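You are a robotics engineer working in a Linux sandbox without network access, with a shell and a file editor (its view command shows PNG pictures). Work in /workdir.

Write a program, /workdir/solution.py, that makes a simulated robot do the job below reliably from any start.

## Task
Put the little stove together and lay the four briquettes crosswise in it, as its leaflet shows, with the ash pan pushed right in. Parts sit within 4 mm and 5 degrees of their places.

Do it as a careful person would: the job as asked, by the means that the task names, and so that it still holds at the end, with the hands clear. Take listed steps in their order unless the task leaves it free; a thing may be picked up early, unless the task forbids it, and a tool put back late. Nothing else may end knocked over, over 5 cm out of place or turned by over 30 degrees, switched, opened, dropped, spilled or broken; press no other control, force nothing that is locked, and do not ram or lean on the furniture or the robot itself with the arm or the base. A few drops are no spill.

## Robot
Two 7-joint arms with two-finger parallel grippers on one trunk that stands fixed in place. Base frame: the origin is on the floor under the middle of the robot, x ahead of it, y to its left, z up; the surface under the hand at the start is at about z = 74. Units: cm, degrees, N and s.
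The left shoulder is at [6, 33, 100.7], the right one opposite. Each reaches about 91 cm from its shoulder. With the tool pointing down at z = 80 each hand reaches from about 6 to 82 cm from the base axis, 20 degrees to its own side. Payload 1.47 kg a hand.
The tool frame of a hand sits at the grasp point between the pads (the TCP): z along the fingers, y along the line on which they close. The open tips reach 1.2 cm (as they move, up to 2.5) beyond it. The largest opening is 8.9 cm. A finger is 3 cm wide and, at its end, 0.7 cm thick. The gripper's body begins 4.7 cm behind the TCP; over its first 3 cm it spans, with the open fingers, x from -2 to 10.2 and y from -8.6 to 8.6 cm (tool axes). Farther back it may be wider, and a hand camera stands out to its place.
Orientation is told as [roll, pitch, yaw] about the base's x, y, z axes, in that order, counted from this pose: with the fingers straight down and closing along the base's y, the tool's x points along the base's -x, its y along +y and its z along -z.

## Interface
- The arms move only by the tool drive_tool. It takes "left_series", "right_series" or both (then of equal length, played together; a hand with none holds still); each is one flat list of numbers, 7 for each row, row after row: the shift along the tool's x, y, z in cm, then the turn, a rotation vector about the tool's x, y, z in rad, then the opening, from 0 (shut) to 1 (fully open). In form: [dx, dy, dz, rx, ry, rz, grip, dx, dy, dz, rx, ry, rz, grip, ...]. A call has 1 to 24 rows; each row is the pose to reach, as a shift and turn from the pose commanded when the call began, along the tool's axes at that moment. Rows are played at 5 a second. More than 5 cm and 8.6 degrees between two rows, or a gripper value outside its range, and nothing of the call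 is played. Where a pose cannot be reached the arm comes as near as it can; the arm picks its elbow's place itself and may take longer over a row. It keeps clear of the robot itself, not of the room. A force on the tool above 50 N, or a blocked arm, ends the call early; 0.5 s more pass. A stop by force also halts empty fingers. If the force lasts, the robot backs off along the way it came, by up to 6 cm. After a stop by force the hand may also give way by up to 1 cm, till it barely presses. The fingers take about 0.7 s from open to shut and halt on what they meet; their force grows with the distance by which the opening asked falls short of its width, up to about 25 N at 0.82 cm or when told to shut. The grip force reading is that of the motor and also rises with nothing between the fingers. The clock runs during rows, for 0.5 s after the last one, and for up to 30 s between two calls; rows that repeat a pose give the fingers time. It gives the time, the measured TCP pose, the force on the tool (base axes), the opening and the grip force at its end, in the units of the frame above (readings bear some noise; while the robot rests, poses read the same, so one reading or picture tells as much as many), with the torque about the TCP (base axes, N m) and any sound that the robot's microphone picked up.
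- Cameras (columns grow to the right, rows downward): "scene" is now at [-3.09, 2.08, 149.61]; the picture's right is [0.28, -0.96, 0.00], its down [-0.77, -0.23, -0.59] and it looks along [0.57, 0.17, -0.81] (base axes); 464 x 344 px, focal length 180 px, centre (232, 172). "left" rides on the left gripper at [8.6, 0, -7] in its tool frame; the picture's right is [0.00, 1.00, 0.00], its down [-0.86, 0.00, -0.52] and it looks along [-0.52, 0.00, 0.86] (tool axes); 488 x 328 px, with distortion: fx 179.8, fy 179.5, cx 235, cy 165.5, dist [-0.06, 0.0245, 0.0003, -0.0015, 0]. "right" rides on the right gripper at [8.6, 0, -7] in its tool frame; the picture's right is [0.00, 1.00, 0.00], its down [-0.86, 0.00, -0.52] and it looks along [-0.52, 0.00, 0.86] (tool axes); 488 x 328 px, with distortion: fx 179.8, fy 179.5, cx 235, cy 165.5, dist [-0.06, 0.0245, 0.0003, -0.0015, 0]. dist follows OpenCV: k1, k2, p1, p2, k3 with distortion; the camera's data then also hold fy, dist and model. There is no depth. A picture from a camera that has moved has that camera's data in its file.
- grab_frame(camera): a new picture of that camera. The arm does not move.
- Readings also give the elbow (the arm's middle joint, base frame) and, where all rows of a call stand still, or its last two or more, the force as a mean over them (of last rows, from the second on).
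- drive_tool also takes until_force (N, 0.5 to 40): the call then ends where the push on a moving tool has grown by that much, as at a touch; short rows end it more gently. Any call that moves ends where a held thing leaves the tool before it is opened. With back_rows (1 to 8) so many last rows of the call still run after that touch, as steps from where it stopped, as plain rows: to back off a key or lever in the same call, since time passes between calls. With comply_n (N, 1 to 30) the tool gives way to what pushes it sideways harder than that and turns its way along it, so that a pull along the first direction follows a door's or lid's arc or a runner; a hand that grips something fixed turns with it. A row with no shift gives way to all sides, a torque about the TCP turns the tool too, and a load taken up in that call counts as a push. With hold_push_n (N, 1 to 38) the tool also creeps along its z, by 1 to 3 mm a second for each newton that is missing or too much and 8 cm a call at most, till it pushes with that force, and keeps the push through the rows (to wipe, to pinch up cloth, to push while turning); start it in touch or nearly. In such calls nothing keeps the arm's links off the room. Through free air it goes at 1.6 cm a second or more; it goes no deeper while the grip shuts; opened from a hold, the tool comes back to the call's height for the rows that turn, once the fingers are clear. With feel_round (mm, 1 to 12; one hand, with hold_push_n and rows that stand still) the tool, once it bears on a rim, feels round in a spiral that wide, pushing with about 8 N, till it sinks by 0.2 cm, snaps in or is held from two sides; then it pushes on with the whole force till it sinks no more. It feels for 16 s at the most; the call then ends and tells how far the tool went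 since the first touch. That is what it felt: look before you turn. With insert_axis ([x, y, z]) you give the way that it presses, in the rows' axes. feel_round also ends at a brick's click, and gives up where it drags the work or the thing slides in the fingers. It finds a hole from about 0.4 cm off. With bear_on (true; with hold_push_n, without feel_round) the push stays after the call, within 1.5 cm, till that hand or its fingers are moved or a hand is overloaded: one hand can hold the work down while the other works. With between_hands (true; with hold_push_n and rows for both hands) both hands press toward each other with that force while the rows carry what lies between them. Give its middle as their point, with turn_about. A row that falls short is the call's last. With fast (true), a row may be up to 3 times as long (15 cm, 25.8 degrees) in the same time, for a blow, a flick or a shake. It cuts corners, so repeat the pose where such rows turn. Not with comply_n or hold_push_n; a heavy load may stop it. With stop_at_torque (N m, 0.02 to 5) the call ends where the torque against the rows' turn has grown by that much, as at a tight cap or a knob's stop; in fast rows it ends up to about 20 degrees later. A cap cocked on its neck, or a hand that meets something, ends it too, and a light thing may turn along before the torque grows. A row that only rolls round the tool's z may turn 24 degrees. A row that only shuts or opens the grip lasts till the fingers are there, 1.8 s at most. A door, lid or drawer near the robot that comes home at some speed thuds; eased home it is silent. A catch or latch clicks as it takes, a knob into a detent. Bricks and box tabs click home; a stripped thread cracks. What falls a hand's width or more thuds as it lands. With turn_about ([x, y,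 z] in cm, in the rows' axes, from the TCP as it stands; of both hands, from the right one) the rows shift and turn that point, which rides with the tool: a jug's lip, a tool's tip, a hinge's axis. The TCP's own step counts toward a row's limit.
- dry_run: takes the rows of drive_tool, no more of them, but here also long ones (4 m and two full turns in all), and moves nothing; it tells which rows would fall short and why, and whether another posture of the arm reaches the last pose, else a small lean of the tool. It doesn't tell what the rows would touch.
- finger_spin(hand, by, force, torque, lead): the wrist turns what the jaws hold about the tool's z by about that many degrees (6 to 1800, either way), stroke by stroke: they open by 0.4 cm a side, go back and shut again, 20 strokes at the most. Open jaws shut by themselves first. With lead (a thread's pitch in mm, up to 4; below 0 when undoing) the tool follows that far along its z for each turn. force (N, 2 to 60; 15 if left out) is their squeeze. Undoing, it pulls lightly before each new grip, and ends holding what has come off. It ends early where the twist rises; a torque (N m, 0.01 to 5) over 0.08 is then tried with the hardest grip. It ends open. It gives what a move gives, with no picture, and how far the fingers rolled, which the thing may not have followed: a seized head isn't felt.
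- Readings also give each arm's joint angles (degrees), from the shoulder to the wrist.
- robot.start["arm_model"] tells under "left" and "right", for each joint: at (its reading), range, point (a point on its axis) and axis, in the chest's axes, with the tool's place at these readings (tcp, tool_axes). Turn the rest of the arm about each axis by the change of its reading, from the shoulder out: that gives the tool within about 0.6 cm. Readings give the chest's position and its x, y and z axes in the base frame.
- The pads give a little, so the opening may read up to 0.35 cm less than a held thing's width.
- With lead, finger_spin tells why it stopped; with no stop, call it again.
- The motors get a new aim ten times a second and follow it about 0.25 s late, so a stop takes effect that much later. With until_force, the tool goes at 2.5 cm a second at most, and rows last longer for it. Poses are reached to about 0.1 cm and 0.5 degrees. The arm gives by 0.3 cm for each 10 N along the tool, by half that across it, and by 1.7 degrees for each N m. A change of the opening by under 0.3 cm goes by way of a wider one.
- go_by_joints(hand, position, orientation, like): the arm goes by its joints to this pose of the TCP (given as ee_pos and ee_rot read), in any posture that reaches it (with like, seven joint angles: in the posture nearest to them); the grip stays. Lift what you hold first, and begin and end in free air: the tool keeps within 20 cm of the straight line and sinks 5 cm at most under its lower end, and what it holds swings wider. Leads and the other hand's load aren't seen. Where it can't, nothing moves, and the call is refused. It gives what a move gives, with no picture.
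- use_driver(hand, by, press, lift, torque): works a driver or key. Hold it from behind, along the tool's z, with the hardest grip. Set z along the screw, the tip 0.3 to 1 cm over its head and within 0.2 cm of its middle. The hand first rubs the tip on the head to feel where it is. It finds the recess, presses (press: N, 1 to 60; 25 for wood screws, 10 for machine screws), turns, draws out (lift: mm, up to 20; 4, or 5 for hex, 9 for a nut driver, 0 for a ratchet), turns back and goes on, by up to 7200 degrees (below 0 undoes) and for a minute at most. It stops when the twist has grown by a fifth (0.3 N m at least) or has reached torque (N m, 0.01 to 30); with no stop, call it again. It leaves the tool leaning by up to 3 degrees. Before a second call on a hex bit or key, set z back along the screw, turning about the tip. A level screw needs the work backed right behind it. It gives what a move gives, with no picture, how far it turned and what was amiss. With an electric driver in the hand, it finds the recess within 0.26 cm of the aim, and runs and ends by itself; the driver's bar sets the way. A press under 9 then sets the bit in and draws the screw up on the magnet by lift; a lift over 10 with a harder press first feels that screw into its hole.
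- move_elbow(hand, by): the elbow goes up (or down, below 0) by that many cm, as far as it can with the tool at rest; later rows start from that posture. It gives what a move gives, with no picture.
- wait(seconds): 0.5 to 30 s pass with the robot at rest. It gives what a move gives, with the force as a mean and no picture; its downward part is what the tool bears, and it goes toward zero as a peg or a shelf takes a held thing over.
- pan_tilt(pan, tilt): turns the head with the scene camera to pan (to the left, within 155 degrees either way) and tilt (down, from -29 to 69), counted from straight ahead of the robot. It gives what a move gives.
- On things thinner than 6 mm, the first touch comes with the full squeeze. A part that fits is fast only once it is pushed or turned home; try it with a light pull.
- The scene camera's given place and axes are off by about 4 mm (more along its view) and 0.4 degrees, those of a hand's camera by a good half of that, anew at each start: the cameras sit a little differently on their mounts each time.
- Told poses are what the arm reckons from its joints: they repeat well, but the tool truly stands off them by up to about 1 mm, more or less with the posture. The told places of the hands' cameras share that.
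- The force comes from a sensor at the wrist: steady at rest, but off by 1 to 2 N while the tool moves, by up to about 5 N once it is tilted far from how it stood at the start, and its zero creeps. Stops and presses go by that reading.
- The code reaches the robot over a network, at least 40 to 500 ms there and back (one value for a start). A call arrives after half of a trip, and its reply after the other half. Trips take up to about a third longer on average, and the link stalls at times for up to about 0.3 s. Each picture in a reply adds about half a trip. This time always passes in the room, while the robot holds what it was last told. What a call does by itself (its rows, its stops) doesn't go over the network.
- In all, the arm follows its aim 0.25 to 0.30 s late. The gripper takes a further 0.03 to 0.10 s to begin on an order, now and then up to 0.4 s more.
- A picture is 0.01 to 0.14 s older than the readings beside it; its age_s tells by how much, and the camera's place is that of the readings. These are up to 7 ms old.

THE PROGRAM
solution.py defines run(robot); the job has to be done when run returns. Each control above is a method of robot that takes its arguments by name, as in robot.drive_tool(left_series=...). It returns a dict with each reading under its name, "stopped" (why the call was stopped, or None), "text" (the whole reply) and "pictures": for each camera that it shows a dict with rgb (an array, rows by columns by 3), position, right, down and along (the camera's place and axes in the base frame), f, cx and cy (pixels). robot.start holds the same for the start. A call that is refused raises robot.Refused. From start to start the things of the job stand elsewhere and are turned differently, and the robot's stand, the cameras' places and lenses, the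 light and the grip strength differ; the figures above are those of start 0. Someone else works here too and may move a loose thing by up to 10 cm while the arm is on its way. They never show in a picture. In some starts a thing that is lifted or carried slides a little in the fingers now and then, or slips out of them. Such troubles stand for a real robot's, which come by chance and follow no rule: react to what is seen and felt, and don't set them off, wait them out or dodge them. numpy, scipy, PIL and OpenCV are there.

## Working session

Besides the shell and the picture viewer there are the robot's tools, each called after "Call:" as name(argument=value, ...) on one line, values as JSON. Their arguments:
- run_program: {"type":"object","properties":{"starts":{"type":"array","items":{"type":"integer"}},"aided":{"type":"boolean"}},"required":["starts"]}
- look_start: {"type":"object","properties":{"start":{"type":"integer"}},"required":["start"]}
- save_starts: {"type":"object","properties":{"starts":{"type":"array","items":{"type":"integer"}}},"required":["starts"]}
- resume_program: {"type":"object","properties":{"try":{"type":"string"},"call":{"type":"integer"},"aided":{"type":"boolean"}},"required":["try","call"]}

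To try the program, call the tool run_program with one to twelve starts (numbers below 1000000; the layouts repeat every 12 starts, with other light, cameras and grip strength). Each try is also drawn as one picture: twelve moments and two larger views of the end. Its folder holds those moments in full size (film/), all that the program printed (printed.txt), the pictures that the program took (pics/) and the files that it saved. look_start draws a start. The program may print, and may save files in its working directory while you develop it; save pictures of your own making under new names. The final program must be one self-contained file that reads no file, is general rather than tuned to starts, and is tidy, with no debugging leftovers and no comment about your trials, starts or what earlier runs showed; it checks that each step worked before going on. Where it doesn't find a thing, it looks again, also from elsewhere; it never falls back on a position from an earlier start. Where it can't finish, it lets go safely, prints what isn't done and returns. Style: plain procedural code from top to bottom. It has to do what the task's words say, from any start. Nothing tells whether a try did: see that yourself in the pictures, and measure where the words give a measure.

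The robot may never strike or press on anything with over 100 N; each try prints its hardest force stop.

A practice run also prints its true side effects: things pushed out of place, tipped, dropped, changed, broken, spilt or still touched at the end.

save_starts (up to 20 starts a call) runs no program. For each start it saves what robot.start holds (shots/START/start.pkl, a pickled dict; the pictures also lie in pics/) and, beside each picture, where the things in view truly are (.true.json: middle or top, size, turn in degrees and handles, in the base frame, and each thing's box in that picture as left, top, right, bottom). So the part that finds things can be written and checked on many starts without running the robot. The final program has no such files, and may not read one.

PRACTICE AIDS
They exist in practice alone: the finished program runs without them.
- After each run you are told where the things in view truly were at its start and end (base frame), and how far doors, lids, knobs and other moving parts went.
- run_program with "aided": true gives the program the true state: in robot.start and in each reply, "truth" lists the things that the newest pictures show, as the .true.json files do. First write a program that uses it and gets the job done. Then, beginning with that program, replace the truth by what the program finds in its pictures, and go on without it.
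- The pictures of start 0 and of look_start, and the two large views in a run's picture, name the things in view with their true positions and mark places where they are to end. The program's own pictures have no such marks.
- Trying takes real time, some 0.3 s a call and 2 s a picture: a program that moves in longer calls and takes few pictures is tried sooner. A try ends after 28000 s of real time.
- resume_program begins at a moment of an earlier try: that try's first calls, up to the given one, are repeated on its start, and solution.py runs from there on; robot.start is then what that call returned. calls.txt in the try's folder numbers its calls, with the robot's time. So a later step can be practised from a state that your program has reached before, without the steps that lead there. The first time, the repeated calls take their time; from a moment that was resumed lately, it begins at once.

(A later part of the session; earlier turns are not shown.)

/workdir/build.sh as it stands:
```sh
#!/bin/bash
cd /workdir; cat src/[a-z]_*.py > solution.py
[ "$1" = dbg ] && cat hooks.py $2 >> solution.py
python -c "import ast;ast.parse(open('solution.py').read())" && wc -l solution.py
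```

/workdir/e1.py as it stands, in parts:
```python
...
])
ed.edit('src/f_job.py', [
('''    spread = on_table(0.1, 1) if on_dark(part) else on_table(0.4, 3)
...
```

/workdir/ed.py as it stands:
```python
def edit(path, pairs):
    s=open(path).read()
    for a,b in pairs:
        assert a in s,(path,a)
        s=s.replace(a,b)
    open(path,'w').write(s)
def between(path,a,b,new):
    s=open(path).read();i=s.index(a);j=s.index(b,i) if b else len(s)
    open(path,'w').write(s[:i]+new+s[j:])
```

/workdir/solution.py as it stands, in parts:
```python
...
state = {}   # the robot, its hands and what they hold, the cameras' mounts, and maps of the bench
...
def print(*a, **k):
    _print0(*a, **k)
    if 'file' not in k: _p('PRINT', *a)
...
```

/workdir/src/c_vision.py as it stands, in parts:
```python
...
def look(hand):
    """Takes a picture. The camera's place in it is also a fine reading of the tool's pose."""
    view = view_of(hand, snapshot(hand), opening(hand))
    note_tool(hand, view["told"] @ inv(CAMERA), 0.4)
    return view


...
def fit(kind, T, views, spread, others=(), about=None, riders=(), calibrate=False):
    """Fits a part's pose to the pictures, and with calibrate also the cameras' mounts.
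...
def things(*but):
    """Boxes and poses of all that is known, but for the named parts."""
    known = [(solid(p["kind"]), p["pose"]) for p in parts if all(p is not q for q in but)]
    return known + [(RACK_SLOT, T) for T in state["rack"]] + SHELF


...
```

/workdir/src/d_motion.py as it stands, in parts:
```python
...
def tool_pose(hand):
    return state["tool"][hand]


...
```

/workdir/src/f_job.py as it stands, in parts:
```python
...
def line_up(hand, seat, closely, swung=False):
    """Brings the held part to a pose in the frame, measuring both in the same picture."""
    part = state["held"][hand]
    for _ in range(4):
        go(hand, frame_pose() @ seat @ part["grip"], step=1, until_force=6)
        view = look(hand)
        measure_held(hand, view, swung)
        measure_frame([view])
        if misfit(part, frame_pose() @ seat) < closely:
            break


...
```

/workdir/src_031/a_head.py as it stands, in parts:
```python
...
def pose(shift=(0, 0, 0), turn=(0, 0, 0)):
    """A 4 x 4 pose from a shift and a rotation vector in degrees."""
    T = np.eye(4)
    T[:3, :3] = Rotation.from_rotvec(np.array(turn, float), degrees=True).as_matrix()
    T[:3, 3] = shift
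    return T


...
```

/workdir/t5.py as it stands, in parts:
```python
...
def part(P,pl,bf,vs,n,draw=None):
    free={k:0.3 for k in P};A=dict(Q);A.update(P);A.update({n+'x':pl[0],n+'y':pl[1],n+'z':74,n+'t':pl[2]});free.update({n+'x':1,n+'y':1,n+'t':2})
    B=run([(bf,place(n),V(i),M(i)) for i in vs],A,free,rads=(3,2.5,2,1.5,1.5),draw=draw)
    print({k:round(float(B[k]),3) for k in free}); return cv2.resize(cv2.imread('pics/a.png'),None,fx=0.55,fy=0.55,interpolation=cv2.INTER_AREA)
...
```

```bash
cd /workdir && n=$(grep -n "does not go down" runs/038_start14/log.txt | head -1 | cut -d: -f1); sed -n "$((n-42)),$((n+12))p" runs/038_start14/log.txt | cut -c1-230
```

```text
 611.3 #305 drive l 2 {'until_force': 8} [66.69 35.23 88.21] [  -0.2   10.2 -107.9] F [0.8 0.2 0.2] T [-0.03  0.13  0.02] op 2.35 J [12 93 84]  
 611.3 #306 look left view 101
 611.3    fit117 measure_loose wide tile share 0.91 moved [-0.03 -0.04  0.  ] [0.01 0.   0.33] ERR [-0.12  0.04 -0.02] 0.6 tilt 0.0/0 0.1s
 611.3    fit118 measure_loose wide tile share 0.91 moved [-0.   -0.01  0.01] [ 0.02  0.   -0.03] ERR [-0.11  0.05 -0.01] 0.6 tilt 0.0/0 0.0s
 613.9 #307 drive l 6 {'until_force': 6} [66.71 35.27 83.69] [  -0.1   10.2 -107.4] F [0.5 0.3 0.2] T [-0.05  0.09  0.02] op 2.35 J [13 95 87]  
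 615.3 #308 drive l 3  [66.71 35.27 83.69] [  -0.1   10.2 -107.4] F [0.3 0.6 0.3] T [-0.06  0.07  0.01] op 1.2 J [13 95 87]  
 615.3 #309 look left view 102
 615.3    fit119 take wide tile share 0.77 moved [-0.04  0.01  0.01] [ 0.01 -0.07 -0.12] ERR [-0.08  0.05 -0.01] 0.5 tilt 0.1/0 0.0s
 617.0 #310 drive l 5  [66.7  35.26 86.63] [  -0.1   10.2 -107.4] F [ 0.3  0.3 -2.4] T [-0.04  0.07  0.01] op 1.2 J [13 94 85]  
 617.0 >> lower_in left 
 618.6 #311 drive l 5  [ 66.71  35.27 100.46] [  -0.1   10.2 -107.4] F [ 0.6  0.3 -2.5] T [-0.04  0.1   0.01] op 1.2 J [14 80 80]  
 622.6 #312 drive l 17  [ 57.56  17.18 100.41] [ -0.1  10.1 134.8] F [ 0.3  0.3 -2.6] T [-0.05  0.06 -0.01] op 1.2 J [ 32 107 -30]  
 622.6 #313 look left view 103
 622.6    fit120 measure_held wide tile share 0.62 moved [ 0.14 -0.05 -0.06] [-0.03 -0.04 -0.08] ERR [-0.01 -0.06  1.45] -0.2 tilt 0.1/2 0.0s
 622.6    fit121 measure_held wide tile share 0.76 moved [ 0.32 -0.06 -0.31] [-0.04 -2.33 -0.  ] ERR [-0.19 -0.04  1.2 ] -0.1 tilt 2.4/2 0.0s
 622.6    fit122 measure_frame frame share 0.77 moved [-0.   -0.01 -0.03] [ 0.03 -0.04  0.22] ERR [0.03 0.03 0.09] -0.0 tilt 0.1/0 0.2s
 622.6 >> line_up left   False
 624.8 #314 drive l 4 {'until_force': 6} [57.6  17.22 97.42] [  0.    8.1 135. ] F [ 0.2  0.1 -1.5] T [-0.14  0.16 -0.06] op 1.2 J [ 32 108 -28]  
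 624.8 #315 look left view 104
 624.8    fit123 measure_held wide tile share 0.67 moved [ 0.13 -0.01 -0.04] [-0.01 -0.05  0.01] ERR [0.17 0.02 0.95] -0.0 tilt 1.9/0 0.0s
 624.8    fit124 measure_frame frame share 0.76 moved [-0.02 -0.01 -0.02] [ 0.03 -0.02 -0.12] ERR [0.01 0.02 0.07] -0.1 tilt 0.1/0 0.2s
 624.8    misfit 0.17 [-0.16  0.02 -0.02] [-0.09  2.05  0.13]
 625.9 #316 drive l 1 {'until_force': 6} [57.44 17.32 97.44] [  0.   10.3 135. ] F [ 0.1  0.4 -2.3] T [-0.04  0.04  0.  ] op 1.2 J [ 32 111 -30]  
 625.9 #317 look left view 105
 625.9    fit125 measure_held wide tile share 0.72 moved [ 0.02 -0.02 -0.05] [-0.02 -0.04  0.  ] ERR [ 0.16 -0.03  1.19] -0.0 tilt 0.3/3 0.0s
 625.9    fit126 measure_frame frame share 0.85 moved [ 0.03  0.02 -0.01] [ 0.03 -0.05 -0.  ] ERR [0.04 0.04 0.06] -0.2 tilt 0.2/0 0.2s
 625.9    misfit 0.10 [-0.1  -0.02  0.03] [-0.05 -0.09  0.1 ]
 627.0 #318 drive l 1 {'until_force': 6} [57.55 17.29 97.47] [  0.   10.1 134.9] F [-1.6  1.5 -0.4] T [ 0.03  0.15 -0.02] op 1.2 J [ 32 110 -30]  
 627.0 #319 look left view 106
 627.0    fit127 measure_held wide tile share 0.73 moved [ 0.36 -0.01 -0.04] [-0.01 -0.24  0.01] ERR [-0.15 -0.02  1.22] -0.0 tilt 0.3/2 0.0s
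 627.0    fit128 measure_frame frame share 0.83 moved [-0.01  0.01  0.02] [ 0.01 -0.05  0.01] ERR [0.03 0.05 0.08] -0.1 tilt 0.2/0 0.2s
 627.0    misfit 0.30 [0.3  0.04 0.03] [-0.12 -0.03  0.09]
 628.0 #320 drive l 1 {'until_force': 6} [57.3  17.47 97.41] [  0.   10.3 135. ] F [ 0.4  0.1 -2.3] T [-0.01  0.1  -0.01] op 1.2 J [ 32 111 -30]  
 628.0 #321 look left view 107
 628.0    fit129 measure_held wide tile share 0.74 moved [ 0.23 -0.01 -0.04] [-0.01 -0.09  0.  ] ERR [-0.03  0.04  1.24] -0.0 tilt 0.3/3 0.0s
 628.0    fit130 measure_frame frame share 0.86 moved [ 0.01 -0.   -0.02] [ 0.02 -0.01 -0.04] ERR [0.05 0.05 0.07] -0.2 tilt 0.3/0 0.2s
 628.0    misfit 0.12 [-0.12 -0.02 -0.03] [-0.11 -0.03  0.15]
 630.1 #322 drive l 6 {'until_force': 3} [57.26 17.46 95.64] [  0.   10.3 135. ] F [ 0.5  0.1 -2.3] T [-0.01  0.1  -0.01] op 1.2 J [ 32 113 -30]  
 630.1 #323 look left view 108
 630.1    fit131 has_swung wide tile share 0.79 moved [ 0.15 -0.   -0.  ] [ 0.   -1.09  0.03] ERR [-0.23  0.01  1.15] -0.0 tilt 1.4/3 0.0s
 633.5 #324 drive l 13 {'until_force': 7} [57.38 17.33 91.83] [  0.   10.4 134.8] F [ 3.3 -3.3 -0.4] T [-0.01  0.07 -0.03] op 1.2 J [ 36 116 -28]  
 635.5 #325 drive l 13 {'until_force': 7} [57.42 17.27 90.17] [  0.   10.4 134.8] F [ 5.1 -2.6 -4.6] T [-0.04 -0.07 -0.06] op 1.2 J [ 36 118 -27] stopped in row 7 (left hand): the force on the tool changed by as much as was asked;
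 635.5 PRINT Looking again, as the wide tile does not go down into its place.
 635.5 >> let_go
 636.2 #326 drive l 1  [57.42 17.27 90.17] [  0.   10.4 134.8] F [ 6.6 -4.1 -4.5] T [-0.04  0.03 -0.11] op 1.2 J [ 36 118 -27]  
 636.2 >> put_down left 
 637.7 #327 drive l 4  [ 57.35  17.49 100.99] [ -0.1  10.  134.8] F [ 0.7 -0.1 -2.4] T [ 0.01  0.12 -0.01] op 1.2 J [ 36 107 -30]  
 641.7 #328 drive l 17  [ 66.7   35.15 100.83] [   0.2   10.1 -107.4] F [ 0.4  0.2 -2.6] T [-0.03  0.07  0.  ] op 1.2 J [13 80 80]  
 647.7 #329 drive l 7 {'until_force': 8} [66.56 35.17 87.04] [   0.2   10.1 -107.5] F [ 0.2  0.  -2. ] T [-0.01  0.04  0.01] op 1.2 J [14 94 85]  
 650.1 #330 drive l 12 {'until_force': 3} [66.62 35.12 85.08] [   0.2   10.1 -107.6] F [ 0.5  0.  -1.9] T [-0.07  0.12  0.01] op 1.2 J [13 95 86] stopped in row 9 (left hand): the force on the tool changed by as much as was asked;
 650.1 >> release left 
 651.2 #331 drive l 3  [66.61 35.13 85.07] [   0.1   10.  -107.6] F [ 0.6 -0.2 -0.1] T [0.03 0.1  0.02] op 1.57 J [13 95 86]  
 652.4 #332 drive l 3  [66.61 35.13 85.07] [   0.1   10.  -107.6] F [0.6 0.2 0. ] T [-0.03  0.1   0.01] op 1.88 J [13 95 86]  
 653.6 #333 drive l 3  [66.64 35.13 89.55] [   0.1   10.  -107.6] F [0.4 0.4 0. ] T [-0.04  0.08  0.  ] op 1.88 J [14 92 84]  
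 654.6 #334 drive l 2  [66.63 35.13 94.19] [   0.2   10.  -107.6] F [0.7 0.5 0.2] T [-0.07  0.12  0.01] op 1.88 J [14 88 82]  
```

```bash
cd /workdir && for s in 13 22; do n=$(grep -n "tile slipped" runs/038_start$s/log.txt | head -1 | cut -d: -f1); sed -n "$((n-12)),$((n+1))p" runs/038_start$s/log.txt | cut -c1-230; tail -n +$n runs/038_start$s/log.txt | grep -E "found|find_fallen|find_again" | head -4 | cut -c1-400; done
```

```text
 608.8 #271 drive l 2 {'until_force': 8} [72.04 37.51 87.86] [ -0.2  -0.2 103.7] F [0.  0.5 0. ] T [-0.06 -0.02 -0.01] op 2.37 J [ 15  69 -74]  
 608.8 #272 look left view 88
 608.8    fit111 measure_loose wide tile share 0.95 moved [-0.   -0.01 -0.04] [ 0.    0.02 -0.22] ERR [ 0.08 -0.04 -0.09] -0.5 tilt 0.0/0 0.1s
 608.8    fit112 measure_loose wide tile share 0.93 moved [-0.   -0.   -0.02] [ 0.    0.01 -0.01] ERR [ 0.08 -0.04 -0.11] -0.5 tilt 0.0/0 0.0s
 611.9 #273 drive l 6 {'until_force': 6} [72.07 37.51 83.28] [ -0.1   0.3 103.7] F [-0.4 -0.2  0.2] T [ 0.05 -0.06 -0.01] op 2.37 J [ 15  72 -74]  
 613.8 #274 drive l 3  [72.08 37.52 83.33] [ -0.1   0.3 103.6] F [-0.1  0.1  0.4] T [ 0.02 -0.08 -0.03] op 1.2 J [ 15  72 -74]  
 613.8 #275 look left view 89
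 613.8    fit113 take wide tile share 0.83 moved [-0.01  0.02  0.01] [ 0.01 -0.05 -0.19] ERR [ 0.09 -0.1  -0.08] -0.5 tilt 0.1/1 0.0s
 616.0 #276 drive l 5  [72.09 37.52 86.3 ] [  0.    0.4 103.7] F [-0.4  0.1 -3. ] T [ 0.01 -0.07  0.  ] op 1.2 J [ 15  70 -74]  
 616.0 >> lower_in left 
 618.3 #277 drive l 5  [ 72.13  37.52 100.09] [ -0.1   0.3 103.7] F [-0.4  0.1  0. ] T [ 0.   -0.07 -0.02] op 0.0 J [ 16  48 -76] stopped in row 5 (left hand): the held thing left the tool; the commanded pose is now the measured o
 619.9 #278 drive l 3  [ 72.13  37.52 100.1 ] [ -0.1   0.3 103.7] F [-0.3  0.2  0. ] T [-0.02 -0.06 -0.02] op 2.41 J [ 16  48 -76]  
 619.9 PRINT Looking again, as the wide tile slipped out of the fingers.
 619.9 >> let_go
 680.0    found None [('fr', 51.8, 12.7, -57), ('pa', 45.3, 8.4, 33), ('gr', 51.9, 12.6, 123), ('na', 55.9, 6.4, -147), ('na', 47.6, 19.2, -147), ('br', 50.3, 15.0, 33), ('br', 53.3, 10.5, 33), ('br', 49.3, 11.1, 123), ('br', 54.1, 14.1, 123), ('wi', 72.3, 37.1, 104), ('wi', 75.4, 38.3, 104), ('po', 58.1, -14.6, -77), ('po', 49.0, -10.7, 112)]
 869.6    found None [('fr', 51.7, 12.7, -57), ('pa', 45.3, 8.4, 33), ('gr', 51.9, 12.6, 123), ('na', 55.8, 6.4, -147), ('na', 47.6, 19.1, -147), ('br', 50.3, 15.0, 33), ('br', 53.3, 10.5, 33), ('br', 49.3, 11.1, 123), ('br', 54.1, 14.1, 123), ('wi', 57.5, 16.5, 123), ('wi', 46.0, 9.0, 123), ('po', 48.9, -10.7, 112), ('po', 57.9, -2.5, -13)]
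 976.9    found None [('fr', 51.8, 12.8, -57), ('pa', 45.3, 8.5, 33), ('gr', 51.9, 12.7, 123), ('na', 55.9, 6.4, -147), ('na', 47.6, 19.1, -147), ('br', 50.3, 15.0, 33), ('br', 53.3, 10.5, 33), ('br', 49.3, 11.1, 123), ('br', 54.1, 14.1, 123), ('wi', 57.5, 16.6, 123), ('wi', 46.0, 9.1, 123), ('po', 66.0, -10.1, -103), ('po', 48.9, -10.7, 112)]
1078.8    fit182 find_again pot rest share 0.06 moved [-0.02 -0.31  0.  ] [ 0.   -0.   -0.68] ERR [ 9.33 -0.85 21.28] -140.6 tilt 35.8/158 0.1s
 547.4    fit101 measure_loose narrow tile share 0.90 moved [ 0.1   0.09 -0.01] [-0.    0.    0.46] ERR [-0.09  0.02 -0.06] -0.2 tilt 0.0/0 0.0s
 547.4    fit102 measure_loose narrow tile share 0.90 moved [ 0.    0.   -0.02] [-0.  0.  0.] ERR [-0.09  0.02 -0.08] -0.2 tilt 0.0/0 0.0s
 551.0 #253 drive l 3 {'until_force': 8} [70.66 39.34 87.4 ] [ 0.2 -0.1 90.1] F [-0.6  0.5 -0.4] T [-0.09 -0.09  0.01] op 2.35 J [ 15  74 -90]  
 551.0 #254 look left view 83
 551.0    fit103 measure_loose narrow tile share 0.91 moved [-0.04  0.01 -0.02] [-0.   -0.   -0.02] ERR [-0.05  0.01 -0.08] -0.2 tilt 0.0/0 0.1s
 551.0    fit104 measure_loose narrow tile share 0.84 moved [-0.01  0.   -0.01] [-0.01 -0.02  0.  ] ERR [-0.05  0.01 -0.1 ] -0.2 tilt 0.0/0 0.0s
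 553.9 #255 drive l 6 {'until_force': 6} [70.66 39.38 82.93] [ 0.1 -0.1 90. ] F [-0.4  0.4 -0.4] T [-0.08 -0.07  0.01] op 2.35 J [ 14  77 -89]  
 555.6 #256 drive l 3  [70.67 39.38 82.94] [ 0.1 -0.1 90. ] F [ 0.   0.7 -0.4] T [-0.09 -0.12 -0.01] op 1.2 J [ 14  77 -89]  
 555.6 #257 look left view 84
 555.6    fit105 take narrow tile share 0.86 moved [-0.    0.07 -0.09] [ 0.02 -0.17 -0.33] ERR [-0.05  0.06 -0.17] -0.5 tilt 0.2/0 0.0s
 557.7 #258 drive l 5  [70.62 39.37 85.9 ] [ 0.2 -0.1 90. ] F [-0.5  0.8 -0.1] T [-0.12 -0.09  0.01] op 0.0 J [ 15  75 -90]  
 559.2 #259 drive l 3  [70.63 39.36 85.93] [ 0.1 -0.1 90. ] F [-0.4  0.7 -0.4] T [-0.11 -0.08  0.02] op 2.4 J [ 15  75 -90]  
 559.2 PRINT Looking again, as the narrow tile slipped out of the fingers.
 559.2 >> let_go
 618.8    found None [('fr', 55.5, 11.2, -49), ('pa', 49.7, 6.1, 41), ('gr', 55.7, 11.1, 130), ('na', 60.4, 5.4, -139), ('br', 57.6, 13.0, -50), ('br', 53.4, 9.5, 129), ('br', 53.7, 13.1, -139), ('br', 57.2, 9.0, 40), ('na', 70.8, 39.4, 90), ('wi', 77.6, 39.2, 90), ('wi', 74.2, 39.2, 90), ('po', 56.5, -11.4, 147), ('po', 41.1, -12.6, 78)]
 826.3    found None [('fr', 55.5, 11.2, -49), ('pa', 49.6, 6.1, 40), ('gr', 55.6, 11.1, 130), ('na', 60.3, 5.4, -139), ('br', 57.5, 13.0, -50), ('br', 53.4, 9.5, 129), ('br', 53.8, 13.3, -139), ('br', 57.3, 9.0, 40), ('na', 50.6, 17.0, -140), ('wi', 50.3, 6.7, 131), ('wi', 60.6, 15.6, 131), ('po', 56.5, -11.4, 147), ('po', 42.8, -7.3, 75)]
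 920.9    found None [('fr', 55.5, 11.2, -49), ('pa', 49.6, 6.1, 40), ('gr', 55.6, 11.1, 130), ('na', 60.3, 5.4, -139), ('br', 57.6, 13.0, -50), ('br', 53.4, 9.5, 129), ('br', 53.8, 13.3, -139), ('br', 57.3, 9.0, 40), ('na', 50.6, 17.0, -140), ('wi', 50.4, 6.8, 130), ('wi', 60.6, 15.6, 131), ('po', 56.5, -11.4, 147), ('po', 42.6, -6.5, 65)]
1021.7    found None [('fr', 55.5, 11.2, -50), ('pa', 49.8, 6.2, 40), ('gr', 55.6, 11.1, 130), ('na', 60.3, 5.4, -140), ('br', 57.6, 13.0, -50), ('br', 53.4, 9.5, 129), ('br', 53.8, 13.3, -139), ('br', 57.3, 9.0, 40), ('na', 50.6, 17.0, -140), ('wi', 50.5, 6.8, 130), ('wi', 60.6, 15.6, 131), ('po', 56.5, -11.4, 147), ('po', 35.6, -6.1, 110)]
```

```bash
cd /workdir && ./build.sh && awk 'length>120{print FILENAME": "FNR": "length}' solution.py; python - <<'EOF'
import ast,re
src=open('/workdir/solution.py').read(); t=ast.parse(src)
names=[n.name for n in t.body if isinstance(n,(ast.FunctionDef,ast.ClassDef))]
for n in t.body:
    if isinstance(n,ast.Assign):
        for x in ast.walk(n.targets[0]):
            if isinstance(x,ast.Name): names.append(x.id)
for n in names:
    if len(re.findall(r'\b'+n+r'\b',src))<2: print('unused',n)
for f in t.body:
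    if isinstance(f,ast.FunctionDef):
        st={x.id for x in ast.walk(f) if isinstance(x,ast.Name) and isinstance(x.ctx,ast.Store)}|{a.arg for a in f.args.args}
        ld={x.id for x in ast.walk(f) if isinstance(x,ast.Name) and isinstance(x.ctx,ast.Load)}
        if st-ld-{'_'}: print(f.name,st-ld-{'_'})
EOF
python -m pyflakes solution.py 2>&1 | head; cp -r src src_039; cp solution.py solution_039.py; cat endchk.py; head -3 e031.txt
```

```text
1726 solution.py
candidates {'score'}
has_swung {'share'}
python3.13: No module named pyflakes
# lines: start | frame x y yaw | then pan, grate, 4 briquettes, 2 narrow, 2 wide, 2 rests as x y z yaw
import sys, numpy as np
def judge(line):
    f=line.split('|'); name=f[0].strip(); fx,fy,fa=map(float,f[1].split())
    P=np.array([list(map(float,p.split())) for p in f[2].split(',')]); assert len(P)==12
    c=(P[:,0]+1j*P[:,1]-fx-1j*fy)
    best=None
    for d in np.linspace(-.5,.5,11):
        q=c*np.exp(-1j*np.radians(fa+d))-1.75j
        kinds=['pan','grate']+['b']*4+['n']*2+['w']*2+['r']*2
        G={'pan':[(-3.7j,76.3,0,360)],'grate':[(0,79.2,0,180)],'b':[(2.68j,80.7,0,180),(-2.68j,80.7,0,180),(2.68,84.2,90,180),(-2.68,84.2,90,180)],
           'n':[(7.62,83.2,90,180),(-7.62,83.2,90,180)],'w':[(6.82j,83.2,0,180),(-6.82j,83.2,0,180)],'r':[(5.72,88.6,0,360),(-5.72,88.6,180,360)]}
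        out=[];used=set()
        for k,z,p in zip(kinds,q,P):
            e=[(np.hypot(abs(z-g),p[2]-h),abs((p[3]-fa-d-a+m/2)%m-m/2),i) for i,(g,h,a,m) in enumerate(G[k])]
            e=min(e);used.add((k,e[2]));out.append((k,*e[:2]))
        s=sum(o[1] for o in out[6:])
        if best is None or s<best[0]: best=(s,out,len(used))
    _,out,n=best
    w=max(out,key=lambda o:o[1]);a=max(out,key=lambda o:o[2])
    print(name,'places',n,'worst %s %.2f cm, %s %.1f deg'%(w[0],w[1],a[0],a[2]),'|',' '.join('%s%.2f'%(o[0][0],o[1]) for o in out))
for l in sys.stdin:
    if l.strip(): judge(l)
55|49.3 -1.3 -178|49.2 0.7 76.3 -178,49.5 -3.1 79.2 -178,49.5 -5.7 80.7 -178,49.3 -0.3 80.7 -177,52.2 -3.0 84.2 93,46.7 -3.2 84.2 -88,41.8 -3.4 83.2 -88,57.0 -2.8 83.2 -88,49.6 -9.8 83.2 2,49.2 3.7 83.2 2,55.1 -2.8 88.6 2,43.7 -3.3 88.6 -177
56|48.6 -8.5 -16|48.1 -10.4 76.3 -16,49.1 -6.9 79.2 164,49.9 -4.3 80.7 -16,51.7 -7.6 84.2 -106,48.4 -9.5 80.7 -16,46.6 -6.0 84.2 -106,56.4 -8.9 83.2 -106,41.8 -4.7 83.2 -106,51.0 -0.2 83.2 -16,47.3 -13.4 83.2 -16,43.6 -5.2 88.6 164,54.6 -8.3 88.6 -16
57|49.1 14.4 -53|47.6 13.2 76.3 -53,50.6 15.4 79.2 -53,48.4 13.8 80.7 -53,52.7 17.1 80.7 127,48.9 17.6 84.2 37,52.2 13.3 84.2 -143,55.1 9.4 83.2 37,46.0 21.6 83.2 37,56.0 19.5 83.2 127,45.1 11.4 83.2 127,53.9 10.9 88.6 -53,47.1 20.1 88.6 127
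```

```bash
cd /workdir && PYTHONPATH=. python - <<'EOF'
import ed
ed.edit('src/f_job.py', [
('''    view = look(hand)
    T, share = fit(part["kind"], part["pose"], [view], np.array([0.1, 0.08, 0.1, 0.7, 6, 0.7]), things(part),
                   about=tool_pose(hand) @ pose((0, 0, 1.3)))
''','''    T, _ = fit(part["kind"], part["pose"], [look(hand)], np.array([0.1, 0.08, 0.1, 0.7, 6, 0.7]), things(part),
               about=tool_pose(hand) @ pose((0, 0, 1.3)))
'''),
])
EOF
grep -n -A8 "^def has_swung" src/f_job.py
```

```text
301:def has_swung(hand):
302-    """Whether the held part has caught at one end and swung round in the fingers."""
303-    part = state["held"][hand]
304-    T, _ = fit(part["kind"], part["pose"], [look(hand)], np.array([0.1, 0.08, 0.1, 0.7, 6, 0.7]), things(part),
305-               about=tool_pose(hand) @ pose((0, 0, 1.3)))
306-    return gap(T, part["pose"])[1] > 3
307-
308-
309-def lower_in(hand, seat):
```

```bash
cd /workdir && PYTHONPATH=. python - <<'EOF'
import ed
ed.edit('src/f_job.py', [
('''    part = state["held"][hand]
    T, _ = fit(part["kind"], part["pose"], [look(hand)], np.array(''','''    part, view = state["held"][hand], look(hand)
    T, _ = fit(part["kind"], part["pose"], [view], np.array('''),
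])
EOF
./build.sh; rm -rf src_039; cp -r src src_039; cp solution.py solution_039.py
```

```text
1725 solution.py
```

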